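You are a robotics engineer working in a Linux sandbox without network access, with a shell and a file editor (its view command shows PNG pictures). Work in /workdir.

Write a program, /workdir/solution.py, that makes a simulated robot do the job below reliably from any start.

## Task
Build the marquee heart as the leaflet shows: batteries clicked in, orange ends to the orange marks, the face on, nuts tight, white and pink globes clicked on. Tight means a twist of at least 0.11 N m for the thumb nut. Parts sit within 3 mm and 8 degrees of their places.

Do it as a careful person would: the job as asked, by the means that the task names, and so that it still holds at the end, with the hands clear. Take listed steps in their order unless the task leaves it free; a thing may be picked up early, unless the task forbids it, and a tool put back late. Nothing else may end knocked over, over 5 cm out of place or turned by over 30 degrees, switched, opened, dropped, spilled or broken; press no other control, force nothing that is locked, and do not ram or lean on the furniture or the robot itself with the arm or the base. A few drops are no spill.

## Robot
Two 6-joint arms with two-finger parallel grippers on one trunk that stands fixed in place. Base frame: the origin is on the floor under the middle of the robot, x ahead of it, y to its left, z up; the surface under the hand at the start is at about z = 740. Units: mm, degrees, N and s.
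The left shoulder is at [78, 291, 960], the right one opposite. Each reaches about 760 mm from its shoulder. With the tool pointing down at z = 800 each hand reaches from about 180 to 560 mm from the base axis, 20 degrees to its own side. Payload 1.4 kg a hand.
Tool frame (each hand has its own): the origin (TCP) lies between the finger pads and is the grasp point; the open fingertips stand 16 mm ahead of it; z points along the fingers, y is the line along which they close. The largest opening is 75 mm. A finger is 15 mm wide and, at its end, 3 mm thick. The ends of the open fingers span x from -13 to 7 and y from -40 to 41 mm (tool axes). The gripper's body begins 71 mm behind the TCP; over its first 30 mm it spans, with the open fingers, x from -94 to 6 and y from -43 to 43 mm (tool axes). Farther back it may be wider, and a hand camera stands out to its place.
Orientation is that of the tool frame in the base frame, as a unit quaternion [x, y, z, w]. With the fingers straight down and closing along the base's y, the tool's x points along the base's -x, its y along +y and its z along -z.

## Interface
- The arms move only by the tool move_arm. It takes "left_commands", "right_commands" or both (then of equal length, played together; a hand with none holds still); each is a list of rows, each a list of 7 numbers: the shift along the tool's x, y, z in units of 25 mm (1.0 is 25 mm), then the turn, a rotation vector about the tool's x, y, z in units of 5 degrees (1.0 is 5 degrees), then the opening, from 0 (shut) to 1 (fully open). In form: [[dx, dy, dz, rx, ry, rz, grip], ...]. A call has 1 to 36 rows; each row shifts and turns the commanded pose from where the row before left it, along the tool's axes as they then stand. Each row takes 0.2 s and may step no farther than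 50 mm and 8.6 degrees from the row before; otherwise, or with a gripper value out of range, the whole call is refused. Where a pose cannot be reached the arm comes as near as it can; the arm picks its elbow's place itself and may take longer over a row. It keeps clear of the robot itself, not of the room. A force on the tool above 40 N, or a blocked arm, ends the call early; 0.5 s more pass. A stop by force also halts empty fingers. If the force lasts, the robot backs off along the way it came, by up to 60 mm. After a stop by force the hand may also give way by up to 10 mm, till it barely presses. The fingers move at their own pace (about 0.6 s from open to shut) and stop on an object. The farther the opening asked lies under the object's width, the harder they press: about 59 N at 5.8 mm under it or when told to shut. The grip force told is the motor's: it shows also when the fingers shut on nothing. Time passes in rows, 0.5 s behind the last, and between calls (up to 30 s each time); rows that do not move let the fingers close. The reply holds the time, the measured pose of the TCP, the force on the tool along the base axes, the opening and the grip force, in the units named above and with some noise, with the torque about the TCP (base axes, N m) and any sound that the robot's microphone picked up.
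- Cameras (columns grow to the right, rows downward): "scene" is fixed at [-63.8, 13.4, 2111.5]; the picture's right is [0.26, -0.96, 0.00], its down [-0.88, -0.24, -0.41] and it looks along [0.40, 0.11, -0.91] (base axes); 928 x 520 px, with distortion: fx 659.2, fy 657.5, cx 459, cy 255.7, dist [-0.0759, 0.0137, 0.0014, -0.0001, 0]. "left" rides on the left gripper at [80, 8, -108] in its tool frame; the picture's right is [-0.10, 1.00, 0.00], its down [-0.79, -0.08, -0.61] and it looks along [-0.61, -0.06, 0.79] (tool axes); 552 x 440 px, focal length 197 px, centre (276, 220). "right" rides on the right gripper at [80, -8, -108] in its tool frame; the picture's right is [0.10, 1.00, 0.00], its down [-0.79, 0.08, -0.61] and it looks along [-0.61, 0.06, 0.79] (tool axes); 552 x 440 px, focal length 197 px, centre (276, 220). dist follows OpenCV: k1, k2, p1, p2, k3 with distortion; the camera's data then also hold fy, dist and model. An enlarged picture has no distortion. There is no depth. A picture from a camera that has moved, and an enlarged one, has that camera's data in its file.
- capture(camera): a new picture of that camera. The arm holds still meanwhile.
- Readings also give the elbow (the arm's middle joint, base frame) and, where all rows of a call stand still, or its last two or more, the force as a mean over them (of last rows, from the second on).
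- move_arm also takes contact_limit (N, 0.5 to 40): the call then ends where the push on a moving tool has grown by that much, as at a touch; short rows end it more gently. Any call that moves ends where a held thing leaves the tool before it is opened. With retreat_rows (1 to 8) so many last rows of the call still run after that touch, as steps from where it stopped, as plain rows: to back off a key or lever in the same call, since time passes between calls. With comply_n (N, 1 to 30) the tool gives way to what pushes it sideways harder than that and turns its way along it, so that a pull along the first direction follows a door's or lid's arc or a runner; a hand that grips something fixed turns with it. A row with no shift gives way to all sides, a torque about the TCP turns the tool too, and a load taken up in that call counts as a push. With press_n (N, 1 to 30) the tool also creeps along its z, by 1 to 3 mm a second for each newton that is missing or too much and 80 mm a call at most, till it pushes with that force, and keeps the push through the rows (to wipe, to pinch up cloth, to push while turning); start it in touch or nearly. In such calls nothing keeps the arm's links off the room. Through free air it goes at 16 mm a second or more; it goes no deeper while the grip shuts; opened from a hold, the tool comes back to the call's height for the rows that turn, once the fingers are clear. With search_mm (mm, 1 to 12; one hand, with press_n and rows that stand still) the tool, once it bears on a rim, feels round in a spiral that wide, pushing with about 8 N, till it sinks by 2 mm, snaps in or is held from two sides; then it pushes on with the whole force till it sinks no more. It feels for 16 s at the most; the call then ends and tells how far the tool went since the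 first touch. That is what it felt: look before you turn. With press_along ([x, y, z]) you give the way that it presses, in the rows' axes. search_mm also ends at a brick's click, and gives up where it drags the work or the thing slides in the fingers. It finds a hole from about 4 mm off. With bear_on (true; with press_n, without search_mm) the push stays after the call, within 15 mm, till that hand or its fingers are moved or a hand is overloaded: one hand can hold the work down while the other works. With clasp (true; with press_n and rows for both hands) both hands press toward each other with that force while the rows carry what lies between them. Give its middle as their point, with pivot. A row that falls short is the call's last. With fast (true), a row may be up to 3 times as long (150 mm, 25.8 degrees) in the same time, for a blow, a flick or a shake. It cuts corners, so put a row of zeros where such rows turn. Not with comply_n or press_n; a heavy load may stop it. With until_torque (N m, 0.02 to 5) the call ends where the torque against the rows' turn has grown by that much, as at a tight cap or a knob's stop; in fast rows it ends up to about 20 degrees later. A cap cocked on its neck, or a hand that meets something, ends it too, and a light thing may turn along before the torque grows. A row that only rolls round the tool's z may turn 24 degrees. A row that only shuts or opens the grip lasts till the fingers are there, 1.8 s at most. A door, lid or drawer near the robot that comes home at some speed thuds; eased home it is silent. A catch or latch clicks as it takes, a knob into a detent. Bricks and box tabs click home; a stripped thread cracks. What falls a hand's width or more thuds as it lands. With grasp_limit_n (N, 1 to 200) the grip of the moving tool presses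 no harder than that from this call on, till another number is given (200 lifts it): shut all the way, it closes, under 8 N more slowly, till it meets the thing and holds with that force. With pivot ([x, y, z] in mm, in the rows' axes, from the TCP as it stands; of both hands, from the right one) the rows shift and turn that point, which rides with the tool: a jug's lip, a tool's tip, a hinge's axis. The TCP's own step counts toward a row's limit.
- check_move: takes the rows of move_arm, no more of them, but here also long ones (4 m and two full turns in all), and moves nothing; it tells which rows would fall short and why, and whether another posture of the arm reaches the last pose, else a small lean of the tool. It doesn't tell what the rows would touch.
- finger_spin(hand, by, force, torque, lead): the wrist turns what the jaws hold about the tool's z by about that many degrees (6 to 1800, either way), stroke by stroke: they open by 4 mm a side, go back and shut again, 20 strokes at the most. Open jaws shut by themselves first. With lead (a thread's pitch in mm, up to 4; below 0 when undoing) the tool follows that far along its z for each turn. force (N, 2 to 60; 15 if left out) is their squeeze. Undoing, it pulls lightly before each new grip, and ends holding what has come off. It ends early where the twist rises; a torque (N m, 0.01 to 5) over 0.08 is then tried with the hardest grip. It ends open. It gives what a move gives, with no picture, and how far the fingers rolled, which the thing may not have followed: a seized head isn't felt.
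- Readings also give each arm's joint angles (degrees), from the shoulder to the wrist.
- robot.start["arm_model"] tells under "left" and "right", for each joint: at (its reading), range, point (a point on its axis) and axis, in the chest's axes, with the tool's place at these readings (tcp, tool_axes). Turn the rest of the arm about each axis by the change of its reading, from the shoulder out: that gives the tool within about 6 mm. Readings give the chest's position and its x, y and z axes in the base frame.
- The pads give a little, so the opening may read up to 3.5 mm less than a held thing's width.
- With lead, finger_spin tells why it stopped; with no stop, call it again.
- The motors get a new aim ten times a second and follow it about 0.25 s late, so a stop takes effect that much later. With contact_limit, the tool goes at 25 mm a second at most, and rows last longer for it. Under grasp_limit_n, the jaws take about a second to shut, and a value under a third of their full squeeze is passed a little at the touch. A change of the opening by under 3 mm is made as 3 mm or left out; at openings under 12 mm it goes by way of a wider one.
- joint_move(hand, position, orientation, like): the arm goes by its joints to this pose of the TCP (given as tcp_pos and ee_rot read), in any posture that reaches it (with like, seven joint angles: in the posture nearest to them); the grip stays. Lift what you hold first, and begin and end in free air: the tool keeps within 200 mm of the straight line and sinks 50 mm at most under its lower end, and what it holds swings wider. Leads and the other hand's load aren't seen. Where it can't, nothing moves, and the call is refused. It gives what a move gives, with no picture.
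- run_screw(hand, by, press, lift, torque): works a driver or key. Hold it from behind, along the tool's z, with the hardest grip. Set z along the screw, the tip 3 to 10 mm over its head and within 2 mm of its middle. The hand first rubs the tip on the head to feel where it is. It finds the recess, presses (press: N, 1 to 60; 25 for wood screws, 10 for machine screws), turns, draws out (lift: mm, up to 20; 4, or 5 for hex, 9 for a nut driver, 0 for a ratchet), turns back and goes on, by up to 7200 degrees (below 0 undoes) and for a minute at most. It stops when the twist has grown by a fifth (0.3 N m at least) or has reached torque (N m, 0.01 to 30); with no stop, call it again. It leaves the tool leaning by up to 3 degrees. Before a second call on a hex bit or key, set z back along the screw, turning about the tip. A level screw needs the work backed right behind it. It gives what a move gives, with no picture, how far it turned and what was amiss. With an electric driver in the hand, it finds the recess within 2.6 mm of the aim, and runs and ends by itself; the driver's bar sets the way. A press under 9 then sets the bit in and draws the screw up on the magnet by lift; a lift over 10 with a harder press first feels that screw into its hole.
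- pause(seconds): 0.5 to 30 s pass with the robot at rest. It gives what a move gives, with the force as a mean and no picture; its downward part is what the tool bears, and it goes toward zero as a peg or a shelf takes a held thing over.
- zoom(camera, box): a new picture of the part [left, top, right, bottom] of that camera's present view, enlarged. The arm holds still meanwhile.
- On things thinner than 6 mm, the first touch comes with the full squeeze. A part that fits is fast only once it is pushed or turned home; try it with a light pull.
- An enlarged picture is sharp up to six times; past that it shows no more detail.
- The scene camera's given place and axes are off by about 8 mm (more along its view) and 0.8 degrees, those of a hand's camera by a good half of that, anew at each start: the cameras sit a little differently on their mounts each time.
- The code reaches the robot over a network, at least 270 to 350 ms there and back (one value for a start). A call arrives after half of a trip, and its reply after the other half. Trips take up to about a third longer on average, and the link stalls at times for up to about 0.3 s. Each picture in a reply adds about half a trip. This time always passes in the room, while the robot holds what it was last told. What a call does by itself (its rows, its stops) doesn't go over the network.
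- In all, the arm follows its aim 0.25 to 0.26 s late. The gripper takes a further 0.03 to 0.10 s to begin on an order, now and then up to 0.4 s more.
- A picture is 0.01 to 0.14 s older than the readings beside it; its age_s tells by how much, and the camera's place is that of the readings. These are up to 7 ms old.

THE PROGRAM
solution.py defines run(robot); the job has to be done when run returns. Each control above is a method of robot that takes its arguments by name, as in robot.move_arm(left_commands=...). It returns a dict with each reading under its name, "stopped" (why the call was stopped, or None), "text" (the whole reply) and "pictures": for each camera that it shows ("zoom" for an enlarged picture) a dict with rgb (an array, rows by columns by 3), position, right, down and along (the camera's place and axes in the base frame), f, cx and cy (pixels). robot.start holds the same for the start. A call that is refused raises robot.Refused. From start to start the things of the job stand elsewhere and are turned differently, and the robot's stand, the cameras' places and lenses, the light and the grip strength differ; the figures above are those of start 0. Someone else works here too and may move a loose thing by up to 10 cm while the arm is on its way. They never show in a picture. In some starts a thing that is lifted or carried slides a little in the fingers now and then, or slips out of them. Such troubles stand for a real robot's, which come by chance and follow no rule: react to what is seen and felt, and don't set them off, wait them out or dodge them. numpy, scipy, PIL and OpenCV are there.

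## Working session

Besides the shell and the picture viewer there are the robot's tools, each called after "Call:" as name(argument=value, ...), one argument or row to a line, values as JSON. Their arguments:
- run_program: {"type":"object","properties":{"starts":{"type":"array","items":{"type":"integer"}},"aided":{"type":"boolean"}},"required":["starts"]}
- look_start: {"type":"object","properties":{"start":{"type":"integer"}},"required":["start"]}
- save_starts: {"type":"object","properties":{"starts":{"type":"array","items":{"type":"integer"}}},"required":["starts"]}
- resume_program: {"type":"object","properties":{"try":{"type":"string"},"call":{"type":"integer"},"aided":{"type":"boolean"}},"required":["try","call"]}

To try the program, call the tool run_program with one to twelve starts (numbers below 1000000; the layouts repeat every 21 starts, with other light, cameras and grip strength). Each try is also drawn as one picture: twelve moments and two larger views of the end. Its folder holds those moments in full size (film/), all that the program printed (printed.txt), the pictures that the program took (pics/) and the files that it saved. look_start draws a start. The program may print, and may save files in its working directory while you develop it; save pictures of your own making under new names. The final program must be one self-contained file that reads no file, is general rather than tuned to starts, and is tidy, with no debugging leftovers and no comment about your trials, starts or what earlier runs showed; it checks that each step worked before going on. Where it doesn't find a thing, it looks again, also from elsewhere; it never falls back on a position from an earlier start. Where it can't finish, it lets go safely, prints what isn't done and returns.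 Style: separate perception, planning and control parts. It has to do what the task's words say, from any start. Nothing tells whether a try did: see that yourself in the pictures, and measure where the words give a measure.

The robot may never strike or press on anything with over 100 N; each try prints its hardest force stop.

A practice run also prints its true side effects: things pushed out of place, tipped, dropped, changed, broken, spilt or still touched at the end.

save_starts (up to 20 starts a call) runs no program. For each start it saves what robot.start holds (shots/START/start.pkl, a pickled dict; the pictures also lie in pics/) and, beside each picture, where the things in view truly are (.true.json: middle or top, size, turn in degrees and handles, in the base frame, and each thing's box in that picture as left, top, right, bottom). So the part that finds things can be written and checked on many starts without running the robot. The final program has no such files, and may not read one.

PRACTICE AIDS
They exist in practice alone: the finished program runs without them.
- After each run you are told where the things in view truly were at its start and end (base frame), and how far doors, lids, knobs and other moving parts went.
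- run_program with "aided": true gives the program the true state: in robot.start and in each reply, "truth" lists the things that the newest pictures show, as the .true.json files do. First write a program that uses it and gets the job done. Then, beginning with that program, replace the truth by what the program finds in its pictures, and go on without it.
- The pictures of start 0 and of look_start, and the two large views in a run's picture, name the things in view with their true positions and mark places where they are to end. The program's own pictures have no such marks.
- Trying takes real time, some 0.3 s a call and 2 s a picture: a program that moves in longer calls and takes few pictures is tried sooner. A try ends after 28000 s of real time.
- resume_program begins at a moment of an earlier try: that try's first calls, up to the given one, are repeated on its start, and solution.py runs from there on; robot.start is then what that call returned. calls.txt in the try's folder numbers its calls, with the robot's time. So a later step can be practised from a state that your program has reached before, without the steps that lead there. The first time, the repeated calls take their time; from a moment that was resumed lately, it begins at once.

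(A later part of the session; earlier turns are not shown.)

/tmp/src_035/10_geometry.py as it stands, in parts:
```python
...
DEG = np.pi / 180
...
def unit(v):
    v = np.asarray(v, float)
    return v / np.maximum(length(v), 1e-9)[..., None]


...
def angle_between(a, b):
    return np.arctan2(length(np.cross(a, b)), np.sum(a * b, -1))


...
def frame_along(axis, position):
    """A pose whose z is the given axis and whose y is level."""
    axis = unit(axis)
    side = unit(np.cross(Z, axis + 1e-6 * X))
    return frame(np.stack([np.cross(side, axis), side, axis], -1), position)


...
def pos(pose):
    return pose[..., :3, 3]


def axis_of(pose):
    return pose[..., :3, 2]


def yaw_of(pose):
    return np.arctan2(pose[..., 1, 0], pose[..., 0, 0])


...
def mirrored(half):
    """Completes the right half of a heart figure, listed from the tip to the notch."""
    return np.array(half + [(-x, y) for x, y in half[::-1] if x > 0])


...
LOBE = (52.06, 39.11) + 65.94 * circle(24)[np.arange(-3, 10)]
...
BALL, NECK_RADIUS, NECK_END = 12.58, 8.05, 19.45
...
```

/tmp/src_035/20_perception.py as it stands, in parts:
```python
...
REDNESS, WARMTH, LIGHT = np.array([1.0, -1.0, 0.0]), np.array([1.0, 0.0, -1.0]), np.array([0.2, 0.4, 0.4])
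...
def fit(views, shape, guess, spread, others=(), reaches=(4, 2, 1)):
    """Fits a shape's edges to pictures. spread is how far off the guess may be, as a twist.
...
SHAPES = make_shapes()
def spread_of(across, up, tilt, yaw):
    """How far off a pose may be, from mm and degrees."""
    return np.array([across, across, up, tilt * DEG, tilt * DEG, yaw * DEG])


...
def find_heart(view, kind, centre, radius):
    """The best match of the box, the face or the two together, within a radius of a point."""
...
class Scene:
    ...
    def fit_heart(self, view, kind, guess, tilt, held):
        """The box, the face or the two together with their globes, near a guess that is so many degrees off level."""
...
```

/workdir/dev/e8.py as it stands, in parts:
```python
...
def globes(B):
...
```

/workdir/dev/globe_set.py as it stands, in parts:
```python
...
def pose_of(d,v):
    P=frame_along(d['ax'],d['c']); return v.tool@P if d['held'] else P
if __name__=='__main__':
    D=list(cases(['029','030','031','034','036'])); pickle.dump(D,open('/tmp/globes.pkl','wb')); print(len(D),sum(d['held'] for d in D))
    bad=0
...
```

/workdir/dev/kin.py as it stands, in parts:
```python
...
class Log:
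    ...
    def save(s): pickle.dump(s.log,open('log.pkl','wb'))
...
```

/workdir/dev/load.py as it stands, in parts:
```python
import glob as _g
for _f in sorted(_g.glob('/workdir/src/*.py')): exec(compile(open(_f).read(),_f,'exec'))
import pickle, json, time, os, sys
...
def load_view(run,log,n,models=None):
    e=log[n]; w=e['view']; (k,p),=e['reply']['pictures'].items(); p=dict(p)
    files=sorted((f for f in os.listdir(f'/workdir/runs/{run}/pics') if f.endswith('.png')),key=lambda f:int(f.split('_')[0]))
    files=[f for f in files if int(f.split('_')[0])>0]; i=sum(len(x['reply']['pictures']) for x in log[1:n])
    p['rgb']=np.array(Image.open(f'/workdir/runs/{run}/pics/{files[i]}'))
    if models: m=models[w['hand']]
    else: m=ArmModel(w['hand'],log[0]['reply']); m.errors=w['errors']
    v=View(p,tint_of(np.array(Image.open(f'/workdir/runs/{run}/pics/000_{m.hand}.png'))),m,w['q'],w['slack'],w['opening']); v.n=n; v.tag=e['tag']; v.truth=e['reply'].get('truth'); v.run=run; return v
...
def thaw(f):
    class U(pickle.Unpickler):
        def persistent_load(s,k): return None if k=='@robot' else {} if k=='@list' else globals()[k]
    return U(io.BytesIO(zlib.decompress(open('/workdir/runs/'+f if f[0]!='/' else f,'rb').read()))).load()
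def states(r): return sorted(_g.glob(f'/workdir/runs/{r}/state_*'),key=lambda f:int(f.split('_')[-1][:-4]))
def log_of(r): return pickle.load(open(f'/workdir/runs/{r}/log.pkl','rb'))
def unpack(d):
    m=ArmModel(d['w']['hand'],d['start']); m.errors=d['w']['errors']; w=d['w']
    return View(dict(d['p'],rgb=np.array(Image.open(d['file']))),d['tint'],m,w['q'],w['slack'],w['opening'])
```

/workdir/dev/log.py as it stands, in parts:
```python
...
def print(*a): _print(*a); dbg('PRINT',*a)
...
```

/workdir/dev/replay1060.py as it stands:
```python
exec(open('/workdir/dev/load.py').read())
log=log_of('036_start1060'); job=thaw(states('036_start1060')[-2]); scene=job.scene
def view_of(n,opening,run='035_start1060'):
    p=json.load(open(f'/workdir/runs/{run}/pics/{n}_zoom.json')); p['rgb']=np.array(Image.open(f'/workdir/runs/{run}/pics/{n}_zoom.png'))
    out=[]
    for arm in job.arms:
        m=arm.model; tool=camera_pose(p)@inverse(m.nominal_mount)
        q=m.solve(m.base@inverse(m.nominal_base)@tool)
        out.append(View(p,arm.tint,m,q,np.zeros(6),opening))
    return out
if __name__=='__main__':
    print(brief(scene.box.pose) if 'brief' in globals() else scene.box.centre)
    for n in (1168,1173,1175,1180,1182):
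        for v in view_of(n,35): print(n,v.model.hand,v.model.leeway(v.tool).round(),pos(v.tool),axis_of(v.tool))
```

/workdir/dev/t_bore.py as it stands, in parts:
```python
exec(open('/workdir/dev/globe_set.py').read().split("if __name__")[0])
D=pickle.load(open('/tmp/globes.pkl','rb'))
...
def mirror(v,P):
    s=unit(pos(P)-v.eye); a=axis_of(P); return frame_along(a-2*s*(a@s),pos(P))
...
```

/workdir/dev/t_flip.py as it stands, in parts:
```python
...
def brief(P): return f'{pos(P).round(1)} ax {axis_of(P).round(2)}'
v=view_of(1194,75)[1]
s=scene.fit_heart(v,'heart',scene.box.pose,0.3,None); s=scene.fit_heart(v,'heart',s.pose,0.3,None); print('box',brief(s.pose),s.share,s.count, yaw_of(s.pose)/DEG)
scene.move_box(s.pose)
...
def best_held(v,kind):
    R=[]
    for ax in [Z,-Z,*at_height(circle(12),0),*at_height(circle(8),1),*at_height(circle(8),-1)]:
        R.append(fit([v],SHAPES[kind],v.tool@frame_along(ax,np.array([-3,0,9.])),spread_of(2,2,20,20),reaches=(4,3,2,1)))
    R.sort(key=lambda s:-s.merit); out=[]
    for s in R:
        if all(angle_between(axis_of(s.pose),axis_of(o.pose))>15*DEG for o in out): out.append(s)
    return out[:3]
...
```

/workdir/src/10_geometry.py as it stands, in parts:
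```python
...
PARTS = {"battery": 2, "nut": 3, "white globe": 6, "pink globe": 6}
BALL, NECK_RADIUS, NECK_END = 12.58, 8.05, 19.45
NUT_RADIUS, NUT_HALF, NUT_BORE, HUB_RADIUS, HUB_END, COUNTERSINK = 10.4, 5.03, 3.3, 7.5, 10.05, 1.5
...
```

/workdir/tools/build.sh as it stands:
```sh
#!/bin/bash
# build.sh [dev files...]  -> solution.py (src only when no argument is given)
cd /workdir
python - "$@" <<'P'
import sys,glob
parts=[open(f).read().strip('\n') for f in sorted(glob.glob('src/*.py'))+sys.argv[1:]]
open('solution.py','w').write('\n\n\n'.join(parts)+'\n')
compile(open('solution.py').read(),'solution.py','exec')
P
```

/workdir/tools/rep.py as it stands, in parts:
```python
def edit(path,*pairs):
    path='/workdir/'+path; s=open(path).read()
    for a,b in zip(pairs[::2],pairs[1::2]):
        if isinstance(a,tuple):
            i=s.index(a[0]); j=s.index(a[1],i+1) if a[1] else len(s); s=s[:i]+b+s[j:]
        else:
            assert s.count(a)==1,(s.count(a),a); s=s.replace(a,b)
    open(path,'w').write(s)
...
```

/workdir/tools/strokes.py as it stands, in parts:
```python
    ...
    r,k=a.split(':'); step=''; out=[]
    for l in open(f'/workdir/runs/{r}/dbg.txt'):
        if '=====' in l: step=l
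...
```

```bash
cd /workdir; python3 - <<'E'
import re
s=open('dev/t_flip.py').read()
s=s.replace("""v=view_of(1194,75)[1]
s=scene.fit_heart(v,'heart',scene.box.pose,0.3,None);""","""for n in (1192,1194,1196):
    v=view_of(n,75)[1]; s=find_heart(v,'heart',scene.box.centre,60); print(n,brief(s.pose),s.share,s.count,yaw_of(s.pose)/DEG)
v=view_of(1196,75)[1]; s=find_heart(v,'heart',scene.box.centre,60);""")
open('dev/t_flip.py','w').write(s)
E
python3 dev/t_flip.py; for r in 5.0 5.7; do python3 dev/t_bore.py $r 3 2>&1 | grep "toward 0.[36]"; done
```

```text
1192 [432.  -55.4 715.6] ax [0.08 0.06 0.99] 0.6821699292974218 136 -96.20901122229493
1194 [436.3 -45.3 729.7] ax [0.08 0.08 0.99] 0.45904095769908865 133 -94.70482530077521
1196 [445.7 -48.5 701.7] ax [0.12 0.02 0.99] 0.6709895483599823 183 -94.86695428423494
box [446.2 -48.7 701.9] ax [0.12 0.02 0.99] 0.7526314556338154 286 -94.80744308914878
1168 world [355.7  66.4 775.4] ax [-0.41  0.91 -0.04] hold [-3.6  0.  12.1] ax [-0.85 -0.35  0.39] 0.99 73
1168 world [356.   66.1 775.7] ax [0.39 0.3  0.87] hold [-3.3  0.  11.7] ax [-0.27 -0.49 -0.83] 0.95 74
1168 world [355.7  66.4 775.4] ax [0.15 0.91 0.38] hold [-3.6  0.  12.1] ax [-0.65 -0.75 -0.15] 0.69 85
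1180 world [352.8  62.9 794.7] ax [-0.61  0.8   0.01] hold [-4.5  0.  10. ] ax [-0.88 -0.33  0.35] 1.0 72
1180 world [353.   62.7 794.9] ax [0.28 0.34 0.89] hold [-4.4  0.   9.7] ax [-0.29 -0.45 -0.84] 0.97 70
1180 world [352.9  62.8 794.8] ax [-0.83  0.35 -0.44] hold [-4.4  0.   9.9] ax [-0.65  0.17  0.74] 0.69 91
1182 world [355.4  64.3 782. ] ax [-0.2   0.54 -0.82] hold [-4.5  0.1 10.2] ax [-0.88 -0.32  0.36] 1.0 72
1182 world [355.4  64.3 782.3] ax [-0.36  0.79  0.51] hold [-4.3  0.1  9.9] ax [-0.28 -0.44 -0.85] 0.97 72
1182 world [355.4  64.3 781.9] ax [-0.07  0.96 -0.25] hold [-4.5  0.1 10.2] ax [-0.64 -0.75 -0.17] 0.73 85
[355.7  66.4 752.5] ax [-0.41  0.91  0.  ]
1173 True [353.4  59.  754. ] ax [ 0.58 -0.69  0.44] 0.6738560056934754 -1.7394018622256908
1175 True [352.5  59.4 755.3] ax [ 0.63 -0.57  0.53] 0.8401801091604358 -1.7743503783618735
held white toward 0.3 8 share diff [0.03 0.11 0.23] bore [0.18 0.23 0.55 0.77 0.82] off 0.26 rim [0.35 0.73 0.94]
held white toward 0.6 17 share diff [-0.02  0.12  0.23] bore [0.21 0.26 0.59 0.76 0.83] off 0.33 rim [0.43 0.91 1.  ]
held pink  toward 0.3 14 share diff [0.06 0.15 0.2 ] bore [0.22 0.32 0.61 0.74 0.77] off 0.45 rim [0.58 0.73 0.87]
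held pink  toward 0.6 13 share diff [0.09 0.22 0.35] bore [0.19 0.19 0.39 0.73 0.76] off 0.56 rim [0.78 0.94 0.99]
rest white toward 0.3 22 share diff [0.03 0.11 0.14] bore [0.12 0.18 0.52 0.66 0.7 ] off 0.41 rim [0.57 0.89 0.98]
rest white toward 0.6 9 share diff [0.02 0.11 0.16] bore [0.16 0.17 0.48 0.66 0.67] off 0.47 rim [0.62 0.9  0.95]
rest pink  toward 0.3 30 share diff [0.07 0.11 0.17] bore [0.15 0.21 0.55 0.7  0.72] off 0.47 rim [0.58 0.78 0.95]
rest pink  toward 0.6 8 share diff [0.11 0.14 0.19] bore [0.16 0.17 0.37 0.58 0.59] off 0.64 rim [0.77 0.88 0.94]
held white toward 0.3 8 share diff [0.03 0.11 0.23] bore [0.08 0.13 0.74 0.95 0.97] off -0.05 rim [0.35 0.73 0.94]
held white toward 0.6 17 share diff [-0.02  0.12  0.23] bore [0.35 0.36 0.85 0.97 0.97] off 0.01 rim [0.43 0.91 1.  ]
held pink  toward 0.3 14 share diff [0.06 0.15 0.2 ] bore [0.58 0.58 0.77 0.94 0.98] off 0.07 rim [0.58 0.73 0.87]
held pink  toward 0.6 13 share diff [0.09 0.22 0.35] bore [0.76 0.77 0.86 0.93 0.98] off 0.23 rim [0.78 0.94 0.99]
rest white toward 0.3 22 share diff [0.03 0.11 0.14] bore [0.27 0.35 0.7  0.94 0.96] off 0.32 rim [0.57 0.89 0.98]
rest white toward 0.6 9 share diff [0.02 0.11 0.16] bore [0.35 0.5  0.89 0.94 0.94] off -0.01 rim [0.62 0.9  0.95]
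rest pink  toward 0.3 30 share diff [0.07 0.11 0.17] bore [0.48 0.49 0.79 0.92 0.94] off 0.16 rim [0.58 0.78 0.95]
rest pink  toward 0.6 8 share diff [0.11 0.14 0.19] bore [0.64 0.68 0.85 0.96 0.99] off 0.21 rim [0.77 0.88 0.94]
```

View /tmp/m.png

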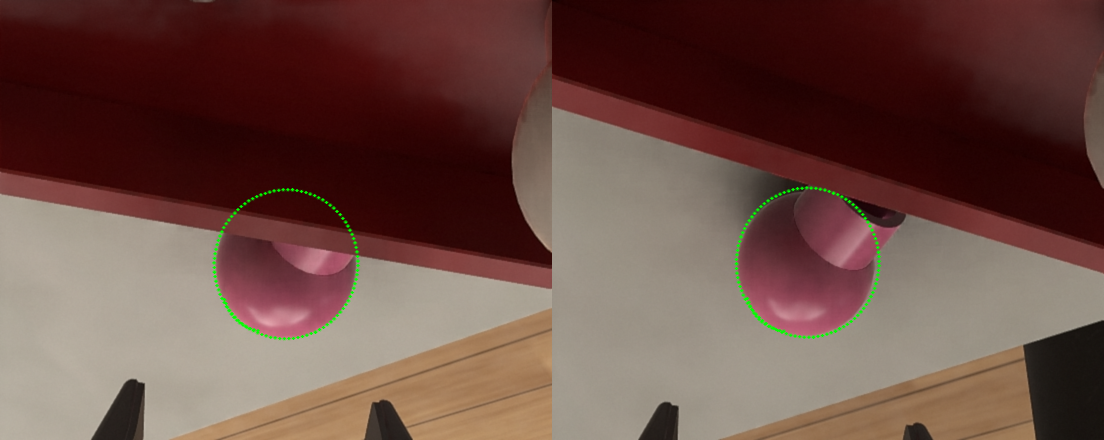

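```bash
cd /workdir; sed -i 's/view_of(n,75)\[1\]/view_of(n,75)[0]/; s/view_of(1196,75)\[1\]/view_of(1196,75)[0]/' dev/t_flip.py; python3 dev/t_flip.py | grep -v world; sed -n 1,336p src/30_planning.py | grep -n "def \|class "
```

```text
1192 [454.5  -2.1 736.9] ax [ 0.04 -0.05  1.  ] 0.6515950369417456 141 -89.72713786701482
1194 [452.3  -0.3 733.2] ax [ 0.06 -0.07  1.  ] 0.5892380340242364 137 -89.74280129833463
1196 [458.   -2.2 739.7] ax [0.01 0.   1.  ] 0.6701310475600913 187 -89.34873366691147
box [458.   -2.3 740.3] ax [0.01 0.   1.  ] 0.7575338035997085 319 -89.22571460929557
[355.7  66.4 752.5] ax [-0.41  0.91  0.  ]
1173 True [353.4  59.  754. ] ax [ 0.58 -0.69  0.44] 0.6738560056934754 -1.7394018622256908
1175 True [352.5  59.4 755.3] ax [ 0.63 -0.57  0.53] 0.8401801091604358 -1.7743503783618735
8:class Failed(Exception):
13:def hand_points(opening):
27:class Relief:
32:    def __init__(self, ground, solids):
44:    def clearance(self, poses, points):
55:    def headroom(self, poses, points):
60:    def hides(self, point, eyes):
66:def tool_turns(tilts, directions=12, headings=24):
73:def anchored(rotations, point, place):
78:def line(start, goal, step):
85:def progress(path):
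91:def paced(path, limits):
101:def direct_route(model, relief, points, start, goal):
123:def route(model, relief, points, start, goal, fastest):
134:class Grip:
146:def leaning(degrees):
151:def make_grips():
158:    def by_fingertips(lean, depth):
189:def way_out(tools):
195:def ways_to_hold(grip, pose):
203:def strain(model, tools, care=1):
209:def crowding(relief, tools, gaps):
220:def repetition(tools, misses):
225:class Station:
228:    def __init__(self, models, grip, pose, surcharge=0.0, gap=FULL_OPENING, care=1, misses=()):
236:    def tabulate(self):
241:    def check(self, relief):
248:    def tool(self, arm, hold):
253:class Transfer:
263:def plan_transfer(relief, sources, rests, goal, last_legs):
293:def overhang(holds, margin):
301:def any_grips(models, relief, thing):
321:def plan_rescue(models, relief, thing, spots):
```

View /tmp/m.png

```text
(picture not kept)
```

```bash
cd /workdir; grep -n "def along_polygon" -A12 src/10_geometry.py; grep -n "def mirrored" -A5 src/10_geometry.py; grep -n "OUTLINE" src/*.py | cut -c1-170; sed -n 8,135p src/30_planning.py
```

```text
165:def along_polygon(corners, spacing):
166-    """Points along an anticlockwise polygon, with its outward normals."""
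167-    points, normals = [], []
168-    for a, b in zip(corners, np.roll(corners, -1, 0)):
169-        count = max(1, round(length(b - a) / spacing))
170-        points += [a + (b - a) * (i + 0.5) / count for i in range(count)]
171-        normals += [unit([b[1] - a[1], a[0] - b[0]])] * count
172-    return np.array(points), np.array(normals)
173-
174-
175-# The kit. Box and face have their origin in the middle of the underside and the tip toward -y.
176-LOBE = (52.06, 39.11) + 65.94 * circle(24)[np.arange(-3, 10)]
177-OUTLINE = mirrored([(0.0, -109.2), (6.85, -106.46), *LOBE, (0.0, 78.75)])
160:def mirrored(half):
161-    """Completes the right half of a heart figure, listed from the tip to the notch."""
162-    return np.array(half + [(-x, y) for x, y in half[::-1] if x > 0])
163-
164-
165-def along_polygon(corners, spacing):
src/10_geometry.py:177:OUTLINE = mirrored([(0.0, -109.2), (6.85, -106.46), *LOBE, (0.0, 78.75)])
src/20_perception.py:222:    ring = np.stack([OUTLINE, inset(OUTLINE, wall)], 1)
src/20_perception.py:232:    outer, outward = along_polygon(OUTLINE, 4)
src/20_perception.py:233:    inner, inward = along_polygon(inset(OUTLINE, BOX_WALL)[::-1], 4)
src/20_perception.py:244:    halves = [OUTLINE[side * OUTLINE[:, 0] >= 0] for side in (-1, 1)]
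src/20_perception.py:298:        cv2.fillPoly(inside, [np.round(OUTLINE @ about(Z, yaw)[:2, :2].T / cell + 50).astype(np.int32)], 1)
src/20_perception.py:514:    return filled((carry(heart.pose, at_height(OUTLINE, 0))[:, :2] - GRID_ORIGIN)[:, ::-1])
src/20_perception.py:600:            if cv2.pointPolygonTest(np.float32(OUTLINE), carry(inverse(heart.pose), point)[:2].tolist(), False) > 0:
src/30_planning.py:174:    points, normals = along_polygon(inset(OUTLINE, FACE_WALL / 2), 14)
src/50_job.py:154:        view = self.arm.look(carry(pose, at_height(OUTLINE, 30)))
src/50_job.py:573:        view = self.arm.look(carry(self.scene.box.pose, at_height(OUTLINE, DECK + NECK_END)))
class Failed(Exception):
    """A step can't be done the way it was tried."""


@cache
def hand_points(opening):
    """Points all over the hand, closest together at the fingertips."""
    camera = carry(frame(about(Y, -37.6 * DEG), (80, 0, -108)), block((-12, 12), (-22, 22), (2, -24)))
    solids = hand_solids(opening) + [camera, block((-98, -70), (-47, 47), (-58, -119)),
                                     block((-84, -4), (-40, 40), (-150, -200))]
    points = []
    for solid in solids:
        spacing = 2.5 if solid[:, 2].max() > 0 else 7 if solid[:, 2].max() > -20 else 16
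        shares = np.linspace(0, 1, 16)[:, None, None, None]
        cloud = (solid + shares * (solid[:, None] - solid)).reshape(-1, 3)
        points += [solid, cloud[np.unique(np.round(cloud / spacing), axis=0, return_index=True)[1]]]
    return np.concatenate(points)


class Relief:
    """The height of all that stands on the table, for keeping the hand clear of it."""

    MARGINS = (1, 2, 3, 5, 8, 12, 18)

    def __init__(self, ground, solids):
        heights = np.zeros(GRID_SHAPE, np.uint8)
        for solid in sorted(solids, key=lambda corners: corners[:, 2].max()):
            cells = np.round(8 * (solid[:, :2] - GRID_ORIGIN)[:, ::-1]).astype(np.int32)
            cv2.fillConvexPoly(heights, cv2.convexHull(cells), round(solid[:, 2].max() - TABLE), shift=3)
        self.heights = heights = np.maximum(heights, ground)
        self.layers = []
        for step in np.diff((0,) + self.MARGINS):
            disc = cv2.getStructuringElement(cv2.MORPH_ELLIPSE, (2 * step + 1,) * 2)
            heights = cv2.add(cv2.dilate(heights, disc), int(step))
            self.layers.append(heights.ravel())

    def clearance(self, poses, points):
        """For each pose, the widest of the margins that its points keep (0 if none)."""
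        result = []
        for some in np.array_split(poses, len(poses) // 200 + 1):
            placed = carry(some, points)
            cells = np.round(placed[..., :2] - GRID_ORIGIN).astype(int)
            cells = np.ravel_multi_index((cells[..., 0], cells[..., 1]), GRID_SHAPE, mode="clip")
            above = np.minimum(placed[..., 2] - TABLE, WALL - 1)
            result.append(sum((above >= layer[cells]).all(-1) for layer in self.layers))
        return np.take((0,) + self.MARGINS, np.concatenate(result))

    def headroom(self, poses, points):
        """For each pose, how high its points are over whatever is under or just beside them."""
        placed = carry(poses, points)
        return (placed[..., 2] - TABLE - on_map(self.layers[4], placed)).min(-1) + self.MARGINS[4]

    def hides(self, point, eyes):
        """For each eye, whether something stands in or close beside its line of sight to a point."""
        rays = point + unit(eyes - point)[..., None, :] * np.arange(14, 120, 3)[:, None]
        return (rays[..., 2] - TABLE < on_map(self.layers[4], rays)).any(-1)


def tool_turns(tilts, directions=12, headings=24):
    """Orientations of the tool: all headings, leant over by these degrees in all directions."""
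    leans = np.concatenate([at_height(circle(directions if tilt else 1), 0) * tilt * DEG for tilt in tilts])
    spins = about(Z, np.arange(headings) * 2 * np.pi / headings) @ TOOL_DOWN
    return (turn(leans)[:, None] @ spins).reshape(-1, 3, 3)


def anchored(rotations, point, place):
    """The poses with these rotations that bring a point of the tool to this place."""
    return frame(rotations, place - rotations @ np.asarray(point, float))


def line(start, goal, step):
    """Poses from start to goal (without start), a step of so many mm apart."""
    twist = twist_between(start, goal)
    count = int(max(length(twist[:3]), 300 * length(twist[3:])) / step) + 1
    return nudged(start, np.arange(1, count + 1)[:, None] / count * twist)


def progress(path):
    """How far along a path each of its poses is, in mm or their like in turning."""
    twists = twist_between(path[:-1], path[1:])
    return np.r_[0, np.cumsum(np.maximum(length(twists[:, :3]), 300 * length(twists[:, 3:])))]


def paced(path, limits):
    """Picks one pose for each row of a move from a dense path, within limits (mm a row) and slowly at its ends."""
    gone = progress(path)
    steps = (limits + 0.3 * np.abs(gone[:, None] - gone)).min(1)
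    steps = np.minimum(steps, 7 + 0.9 * np.minimum(gone, gone[-1] - gone))
    rows = np.cumsum(np.diff(gone, prepend=0) / steps)
    marks = np.linspace(0, rows[-1], int(rows[-1]) + 2)[1:-1]
    return path[np.r_[np.searchsorted(rows, marks), -1]]


def direct_route(model, relief, points, start, goal):
    """A dense path of the tool, if there is one: up as far as needed, across in an arch, and down."""
    ends = model.solve(np.array([start, goal]))
    shares = np.linspace(0, 1, 3 + int(np.abs(ends[1] - ends[0]).sum() / (1.5 * DEG)))[:, None]
    swung = model.forward(ends[0] + shares * (ends[1] - ends[0]))
    straight = frame(rot(swung), pos(start) + shares * (pos(goal) - pos(start)))
    bowed = shifted(straight, 90 * np.sin(np.pi * shares) * X)
    leeway_at_ends = min(model.leeway(start), model.leeway(goal))
    demands = ((12, 2, 20, slice(None)), (3, 0, 20, slice(None)), (1, 0, 140, slice(6, -4)))
    for (margin, leeway, lowest, where), across in product(demands, (straight, swung, bowed)):
        gone = progress(across)
        for height in range(lowest, 270, 8):
            raised = frame(rot(across), np.maximum(pos(across), (-np.inf, -np.inf, TABLE + height)))
            if (relief.clearance(raised, points)[where] >= margin).all():
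                for rise in (45, 30, 15, 0):
                    arch = shifted(raised, np.minimum(gone, gone[-1] - gone).clip(max=rise)[:, None] * Z)
                    path = np.concatenate([[start], line(start, arch[0], 3), arch, line(arch[-1], goal, 3)])
                    if model.leeway(path).min() >= min(leeway_at_ends - 1, leeway):
                        return path
    return None


def route(model, relief, points, start, goal, fastest):
    """Poses from start to goal, one a row. The hand sags as it hurries, so it goes slowly where it flies low."""
    home = model.forward(model.home)
    for stops in ((start, goal), (start, home, goal)):
        legs = [direct_route(model, relief, points, *ends) for ends in zip(stops, stops[1:])]
        if all(leg is not None for leg in legs):
            return np.concatenate([paced(leg, (0.6 * relief.headroom(leg, points)).clip(9, fastest)) for leg in legs])
    raise Failed("there is no free way")


@dataclass
class Grip:
    """How a kind of thing is taken."""
```

```bash
cd /workdir; python3 - <<'E'
import sys; sys.path.insert(0,'/workdir/tools'); from rep import *
edit(G,"OUTLINE = mirrored([(0.0, -109.2), (6.85, -106.46), *LOBE, (0.0, 78.75)])",
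"OUTLINE = mirrored([(0.0, -109.2), *np.linspace((6.85, -106.46), LOBE[0], 5, endpoint=False), *LOBE, (0.0, 78.75)])",
"BALL, NECK_RADIUS, NECK_END = 12.58, 8.05, 19.45","BALL, NECK_RADIUS, NECK_BORE, NECK_END = 12.58, 8.05, 5.75, 19.45")
E
python3 dev/t_flip.py | grep -v world
cat > dev/t_mirror.py <<'E'
exec(open('/workdir/dev/globe_set.py').read().split("if __name__")[0])
D=[d for d in pickle.load(open('/tmp/globes.pkl','rb'))]
out=[]
for i,d in enumerate(D):
    if not d['held']: continue
    v=unpack(d); P=pose_of(d,v); sh=replace(SHAPES[d['kind']],rings=[(NECK_RADIUS,-NECK_END,LIGHT),(NECK_BORE,-NECK_END,-LIGHT)])
    s=unit(pos(P)-v.eye); a=axis_of(P)
    A,B=(fit([v],sh,frame_along(x,pos(P)),spread_of(1.5,1.5,8,8),reaches=(2,1.5,1)) for x in (a,a-2*(a@s)*s))
    out.append((i,a@s,angle_between(axis_of(A.pose),axis_of(B.pose))/DEG,A.merit,B.merit,A.share,B.share,A.count,B.count))
O=np.array(out); np.save('/tmp/mirror.npy',O)
O=O[O[:,2]>20]
for name,sel in(('toward',O[:,1]>0),('away',O[:,1]<0)):
    print(name,sel.sum(),np.percentile((O[:,3]-O[:,4])[sel],[0,0.5,1,5,25,50]))
for o in O[np.argsort(O[:,3]-O[:,4])[:14]]: d=D[int(o[0])]; print(d['run'],d['n'],d['kind'],o[1:])
E
time python3 dev/t_mirror.py
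```

```text
1192 [454.4  -2.  736.8] ax [ 0.04 -0.05  1.  ] 0.6580110574108581 143 -89.73268969197774
1194 [452.4  -0.3 733.4] ax [ 0.06 -0.07  1.  ] 0.606884367469189 139 -89.78442093564016
1196 [458.   -2.2 739.7] ax [0.01 0.   1.  ] 0.6667322719350774 188 -89.37037217021553
box [458.   -2.3 740.3] ax [0.01 0.   1.  ] 0.759712721615728 321 -89.22996023415182
[355.7  66.4 752.5] ax [-0.41  0.91  0.  ]
1173 True [350.9  60.9 751.6] ax [-0.66  0.28 -0.7 ] 0.8530553863657748 -0.9682588901669078
1175 True [349.2  61.5 751.2] ax [-0.52  0.85 -0.02] 0.8857475966036034 -1.3320735968549116
toward 175 [-4.99 -2.61 -1.33  8.28 30.19 48.09]
away 932 [-11.5   -5.17  -0.6    9.58  23.32  32.91]
034_start956 770 white globe [-0.3  42.62 30.   41.5   0.84  0.96 88.   91.  ]
034_start5006 959 pink globe [ -0.99 161.    26.45  35.69   1.     0.67  53.   215.  ]
034_start958 676 white globe [ -0.99 164.26  26.16  34.     0.96   0.65  57.   230.  ]
031_start846 761 white globe [ -0.98 155.55  26.86  34.46   1.     0.65  54.   227.  ]
034_start840 765 white globe [-0.17 29.72 14.82 21.15  0.68  0.75 84.   85.  ]
031_start855 646 white globe [  0.83 104.07  17.17  22.16   0.61   0.86 155.    62.  ]
031_start845 728 white globe [ -0.97 157.63  25.53  30.09   0.98   0.63  53.   227.  ]
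034_start840 789 white globe [ -1.   167.58  28.5   32.68   1.     0.65  57.   212.  ]
031_start850 768 white globe [  0.9  127.77   8.04  10.29   0.54   0.64 195.    76.  ]
031_start848 94 pink globe [ -0.55  71.06  32.    33.33   0.98   0.73  66.   144.  ]
031_start848 926 pink globe [ 0.31 21.8  39.   40.    0.98  1.   82.   80.  ]
034_start946 794 white globe [ -1.   167.09  28.    28.84   1.     0.62  56.   237.  ]
034_start840 1207 pink globe [ -0.98 158.65  28.5   29.22   1.     0.63  57.   219.  ]
034_start5019 1243 pink globe [ -0.54  69.6   30.5   30.85   0.98   0.72  63.   139.  ]
real	0m42.802s
user	0m41.851s
sys	0m0.687s
```

View /tmp/m.png

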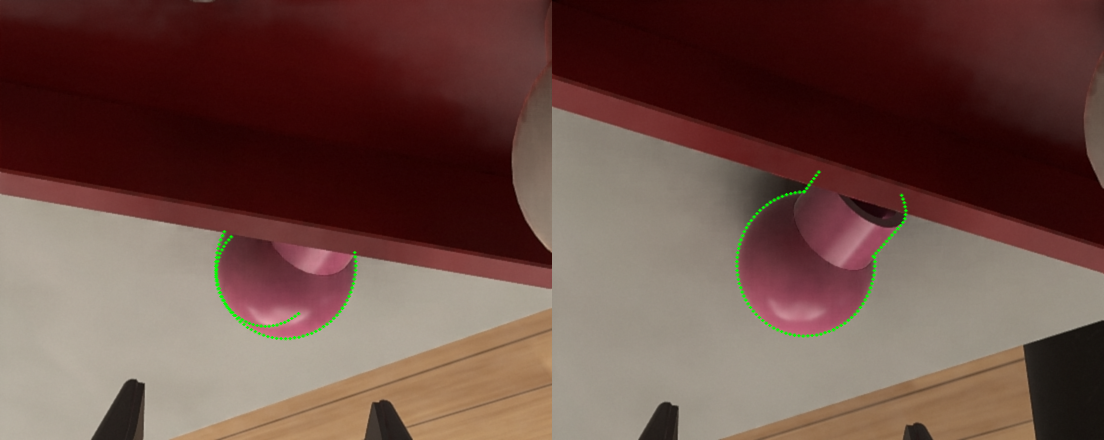

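```bash
cd /workdir; cat >> dev/t_flip.py <<'E'
sh=replace(SHAPES['pink globe'],rings=[(NECK_RADIUS,-NECK_END,LIGHT),(NECK_BORE,-NECK_END,-LIGHT)])
for n in (1168,1180,1182):
    v=view_of(n,23)[1]; P=best_held(v,'pink globe')[1].pose; s=unit(pos(P)-v.eye); a=axis_of(P)
    A,B=(fit([v],sh,frame_along(x,pos(P)),spread_of(1.5,1.5,8,8),reaches=(2,1.5,1)) for x in (a,a-2*(a@s)*s))
    print(n,'wrong',A.merit,A.share,'mirror',B.merit,B.share)
O=np.load('/tmp/mirror.npy'); O=O[O[:,2]>20]
T=O[O[:,1]>0]; W=O[O[:,1]<0]
for m,q in((10,0.75),(14,0.75),(20,0.75),(14,0.8)):
    print(m,q,'found',np.mean((T[:,3]>T[:,4]+m)&(T[:,5]>q)).round(2),'false',np.sum((W[:,4]>W[:,3]+m)&(W[:,6]>q)))
E
python3 dev/t_flip.py | tail -7
```

```text
1168 wrong 33.0 0.9583333333333334 mirror 51.64694344066084 0.8111261653051858
1180 wrong 33.0 0.9583333333333334 mirror 40.22547437809407 0.7595191895360908
1182 wrong 33.0 0.9714285714285714 mirror 48.604622131213546 0.8176772688314611
10 0.75 found 0.86 false 1
14 0.75 found 0.84 false 0
20 0.75 found 0.82 false 0
14 0.8 found 0.79 false 0
```

```bash
cd /workdir; python3 - <<'E'
import sys; sys.path.insert(0,'/workdir/tools'); from rep import *
edit(G,"BALL, NECK_RADIUS, NECK_BORE, NECK_END = 12.58, 8.05, 5.75, 19.45","BALL, NECK_RADIUS, NECK_END = 12.58, 8.05, 19.45")
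E
diff -r src /tmp/src_035; cat runs/035_start1050/printed.txt; grep -h "tight before\|isn't on its stud\|doesn't get tight" runs/03[0-6]*/printed.txt runs/029*/printed.txt | sort | uniq -c; cat runs/0{29,30,31,34,35,36}*/printed.txt | sed 's/^[a-z ]*[0-9]*: //' | sort | uniq -c | sort -rn
```

```text
diff -r src/10_geometry.py /tmp/src_035/10_geometry.py
177c177
< OUTLINE = mirrored([(0.0, -109.2), *np.linspace((6.85, -106.46), LOBE[0], 5, endpoint=False), *LOBE, (0.0, 78.75)])
---
> OUTLINE = mirrored([(0.0, -109.2), (6.85, -106.46), *LOBE, (0.0, 78.75)])
nut 1: it is tight before it is down
The heart is built.
      1 nut 1: it is tight before it is down
     56 it isn't where it was
     46 The heart is built.
      8 there is none to be found
      7 it isn't on its seat
      2 Not done: pink globe 6
      2 Giving up: pink globe 6 didn't work in 8 attempts
      1 stopped in row 6 (left hand): the held thing left the tool; the commanded pose is now the measured one
      1 stopped in row 5 (left hand): the held thing left the tool; the commanded pose is now the measured one
      1 it isn't in the fingers
      1 it isn't between the fingers
      1 it is tight before it is down
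      1 it has slid too far in the fingers
      1 Not done: white globe 4, white globe 5, white globe 6, pink globe 1, pink globe 2, pink globe 3, pink globe 4, pink globe 5, pink globe 6
      1 Giving up: white globe 4 didn't work in 8 attempts
```

View /workdir/runs/035_start1050/film.png

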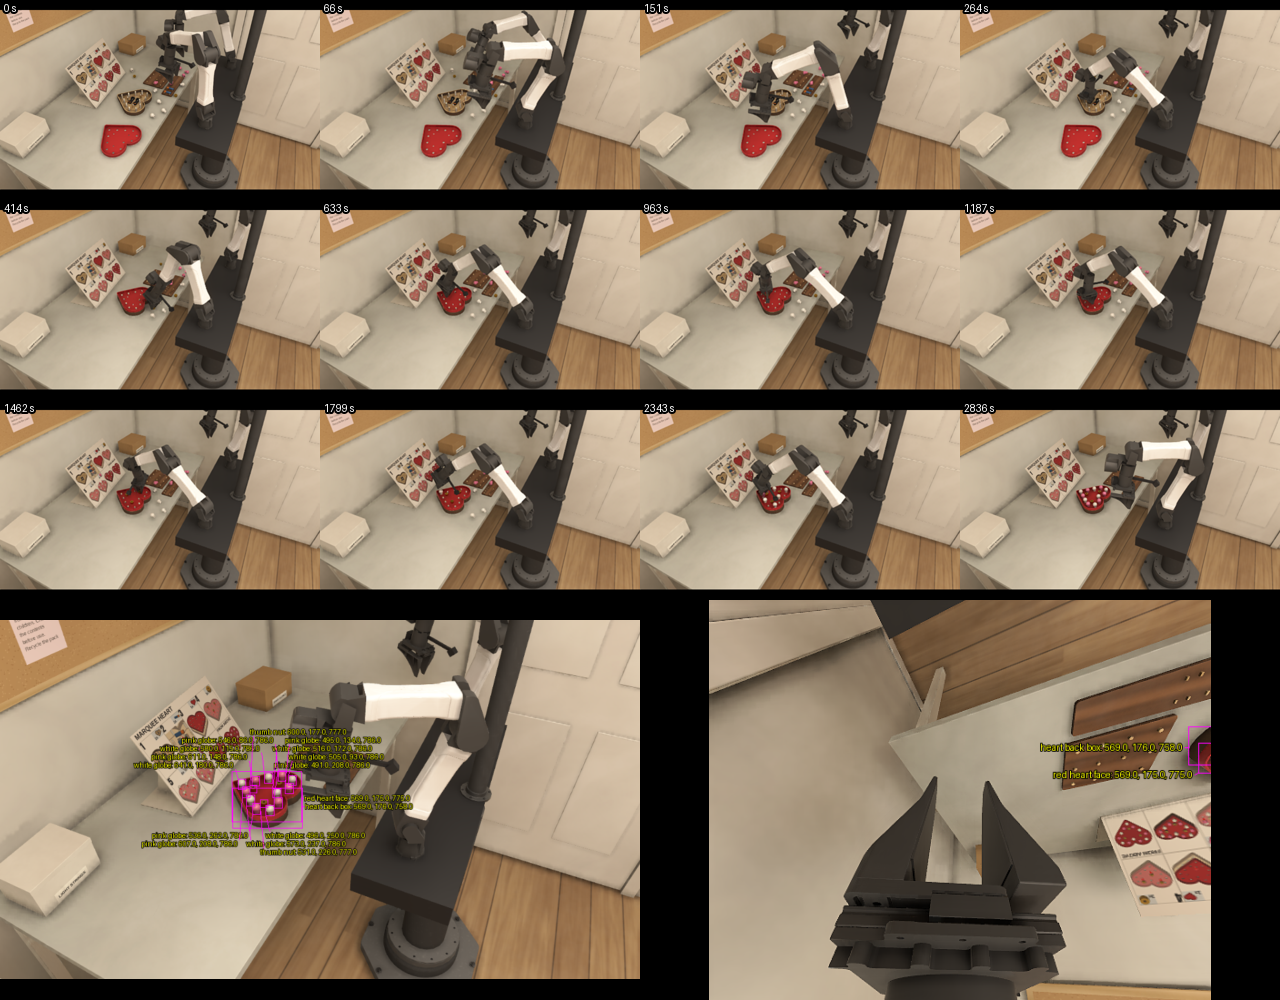

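```bash
cd /workdir; sed -n 1,30p dev/t_stock.py; tools/build.sh dev/log.py; timeout 500 python3 dev/t_stock.py 0 034 2>&1 | tail -16; tools/build.sh; diff solution.py /tmp/solution_final1.py; awk 'length>120' solution.py | wc -l
```

```text
exec(open('/workdir/dev/load.py').read())
thr=float(sys.argv[1]); _ll=looks_like
def looks_like(kind,c):
    m=_ll(kind,c)
    return m&(c[...,1]>thr) if kind=='white globe' else m
for d in sorted(_g.glob('/workdir/runs/%s_*'%sys.argv[2])):
    r=os.path.basename(d); log=log_of(r); job=thaw(states(r)[0])
    V=[load_view(r,log,n) for n in range(1,60) if 'view' in log[n]][:24]
    for v in V: v.model=[m for m in job.models if m.hand==v.model.hand][0]; v.place()
    V=V[::2]+V[1::2]; s=job.scene; s.parts=[]; s.map_table(V); t0=time.time()
    for k in ('battery','nut'): s.take_stock(V,k)
    F=s.spot_things(V,'white globe'); T=np.array([t['centre'] for t in log[0]['reply']['truth'] if 'white' in t['name']])
    print(r[9:],len(T),sorted([(round(float(t.quality),2),int(length((T-t.centre)[:,:2]).min())) for t in F])[::-1],round(time.time()-t0),flush=True)
15 6 [(0.95, 6), (0.94, 2), (0.92, 3), (0.89, 3), (0.85, 2), (0.82, 2), (0.72, 326), (0.56, 282)] 12
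5006 6 [(0.95, 4), (0.95, 2), (0.93, 5), (0.93, 2), (0.91, 3), (0.89, 5)] 11
5008 6 [(0.95, 5), (0.91, 10), (0.9, 11), (0.78, 3), (0.73, 3), (0.6, 222), (0.53, 186), (0.52, 1)] 11
5019 6 [(0.94, 15), (0.88, 13), (0.88, 13), (0.84, 15), (0.77, 11), (0.73, 7)] 11
5038 6 [(1.0, 5), (0.96, 2), (0.94, 4), (0.79, 6), (0.76, 4), (0.62, 6)] 10
840 6 [(0.97, 15), (0.88, 13), (0.8, 13), (0.79, 14), (0.78, 8), (0.72, 11), (0.56, 99), (0.51, 42)] 10
946 6 [(0.99, 13), (0.97, 11), (0.96, 16), (0.96, 7), (0.92, 11), (0.87, 16)] 10
948 6 [(1.0, 8), (1.0, 4), (0.98, 8), (0.95, 4), (0.88, 2), (0.53, 2)] 9
952 6 [(0.99, 7), (0.96, 7), (0.92, 6), (0.88, 4), (0.81, 11), (0.76, 7), (0.6, 226), (0.52, 246)] 11
956 6 [(0.97, 7), (0.97, 7), (0.89, 3), (0.86, 2), (0.81, 6), (0.81, 2)] 9
958 6 [(0.98, 7), (0.97, 8), (0.95, 9), (0.93, 2), (0.82, 5), (0.81, 9), (0.61, 355), (0.59, 284), (0.58, 319)] 11
962 6 [(0.95, 4), (0.94, 8), (0.94, 3), (0.94, 2), (0.89, 7), (0.78, 9), (0.54, 40)] 11
177c177
< OUTLINE = mirrored([(0.0, -109.2), *np.linspace((6.85, -106.46), LOBE[0], 5, endpoint=False), *LOBE, (0.0, 78.75)])
---
> OUTLINE = mirrored([(0.0, -109.2), (6.85, -106.46), *LOBE, (0.0, 78.75)])
0
```

```bash
cd /workdir; cat > dev/t_outline.py <<'E'
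import sys
src=sys.argv[1]
exec(open('/workdir/dev/load.py').read().replace('/workdir/src/',src+'/'))
out=[]
for r in ('034_start946','034_start956','034_start5006','031_start845','036_start1060'):
    log=log_of(r); S=states(r); marks=[int(f.split('_')[-1][:-4]) for f in S]
    L=[(int(m[1]),m[2]) for m in (re.match(r'\[(\d+)\] measure (box|heart|face)',l) for l in open(f'/workdir/runs/{r}/dbg.txt')) if m]
    for f,mk in zip(S,marks):
        job=thaw(f); n,kind=next(((n,k) for n,k in L if n>mk and k!='face'),(None,None))
        if n is None: continue
        v=load_view(r,log,n); s=job.scene.fit_heart(v,kind,job.scene.box.pose,0.3,None)
        out.append([*pos(s.pose),yaw_of(s.pose)/DEG,s.share,s.count])
np.save(sys.argv[2],out)
E
python3 dev/t_outline.py /workdir/src /tmp/a.npy & python3 dev/t_outline.py /tmp/src_035 /tmp/b.npy; wait; python3 -c "
import numpy as np; np.set_printoptions(precision=3,suppress=True)
a,b=np.load('/tmp/a.npy'),np.load('/tmp/b.npy'); print(len(a)); print(np.percentile(a-b,[0,5,50,95,100],axis=0)); print(a[:,4].min(),b[:,4].min())"; md5sum solution.py; cp solution.py /tmp/solution_final2.py; cp -r src /tmp/src_037
```

```text
90
[[-0.06  -0.047 -0.041 -0.025 -0.017 -4.   ]
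 [-0.025 -0.013 -0.029 -0.011 -0.009  0.   ]
 [-0.001  0.     0.001 -0.     0.001  2.   ]
 [ 0.01   0.017  0.021  0.008  0.01  16.55 ]
 [ 0.017  0.02   0.12   0.018  0.02  22.   ]]
0.27818713282961405 0.2670647912435715
c8d44fb861883022856200975f14f435  solution.py
```

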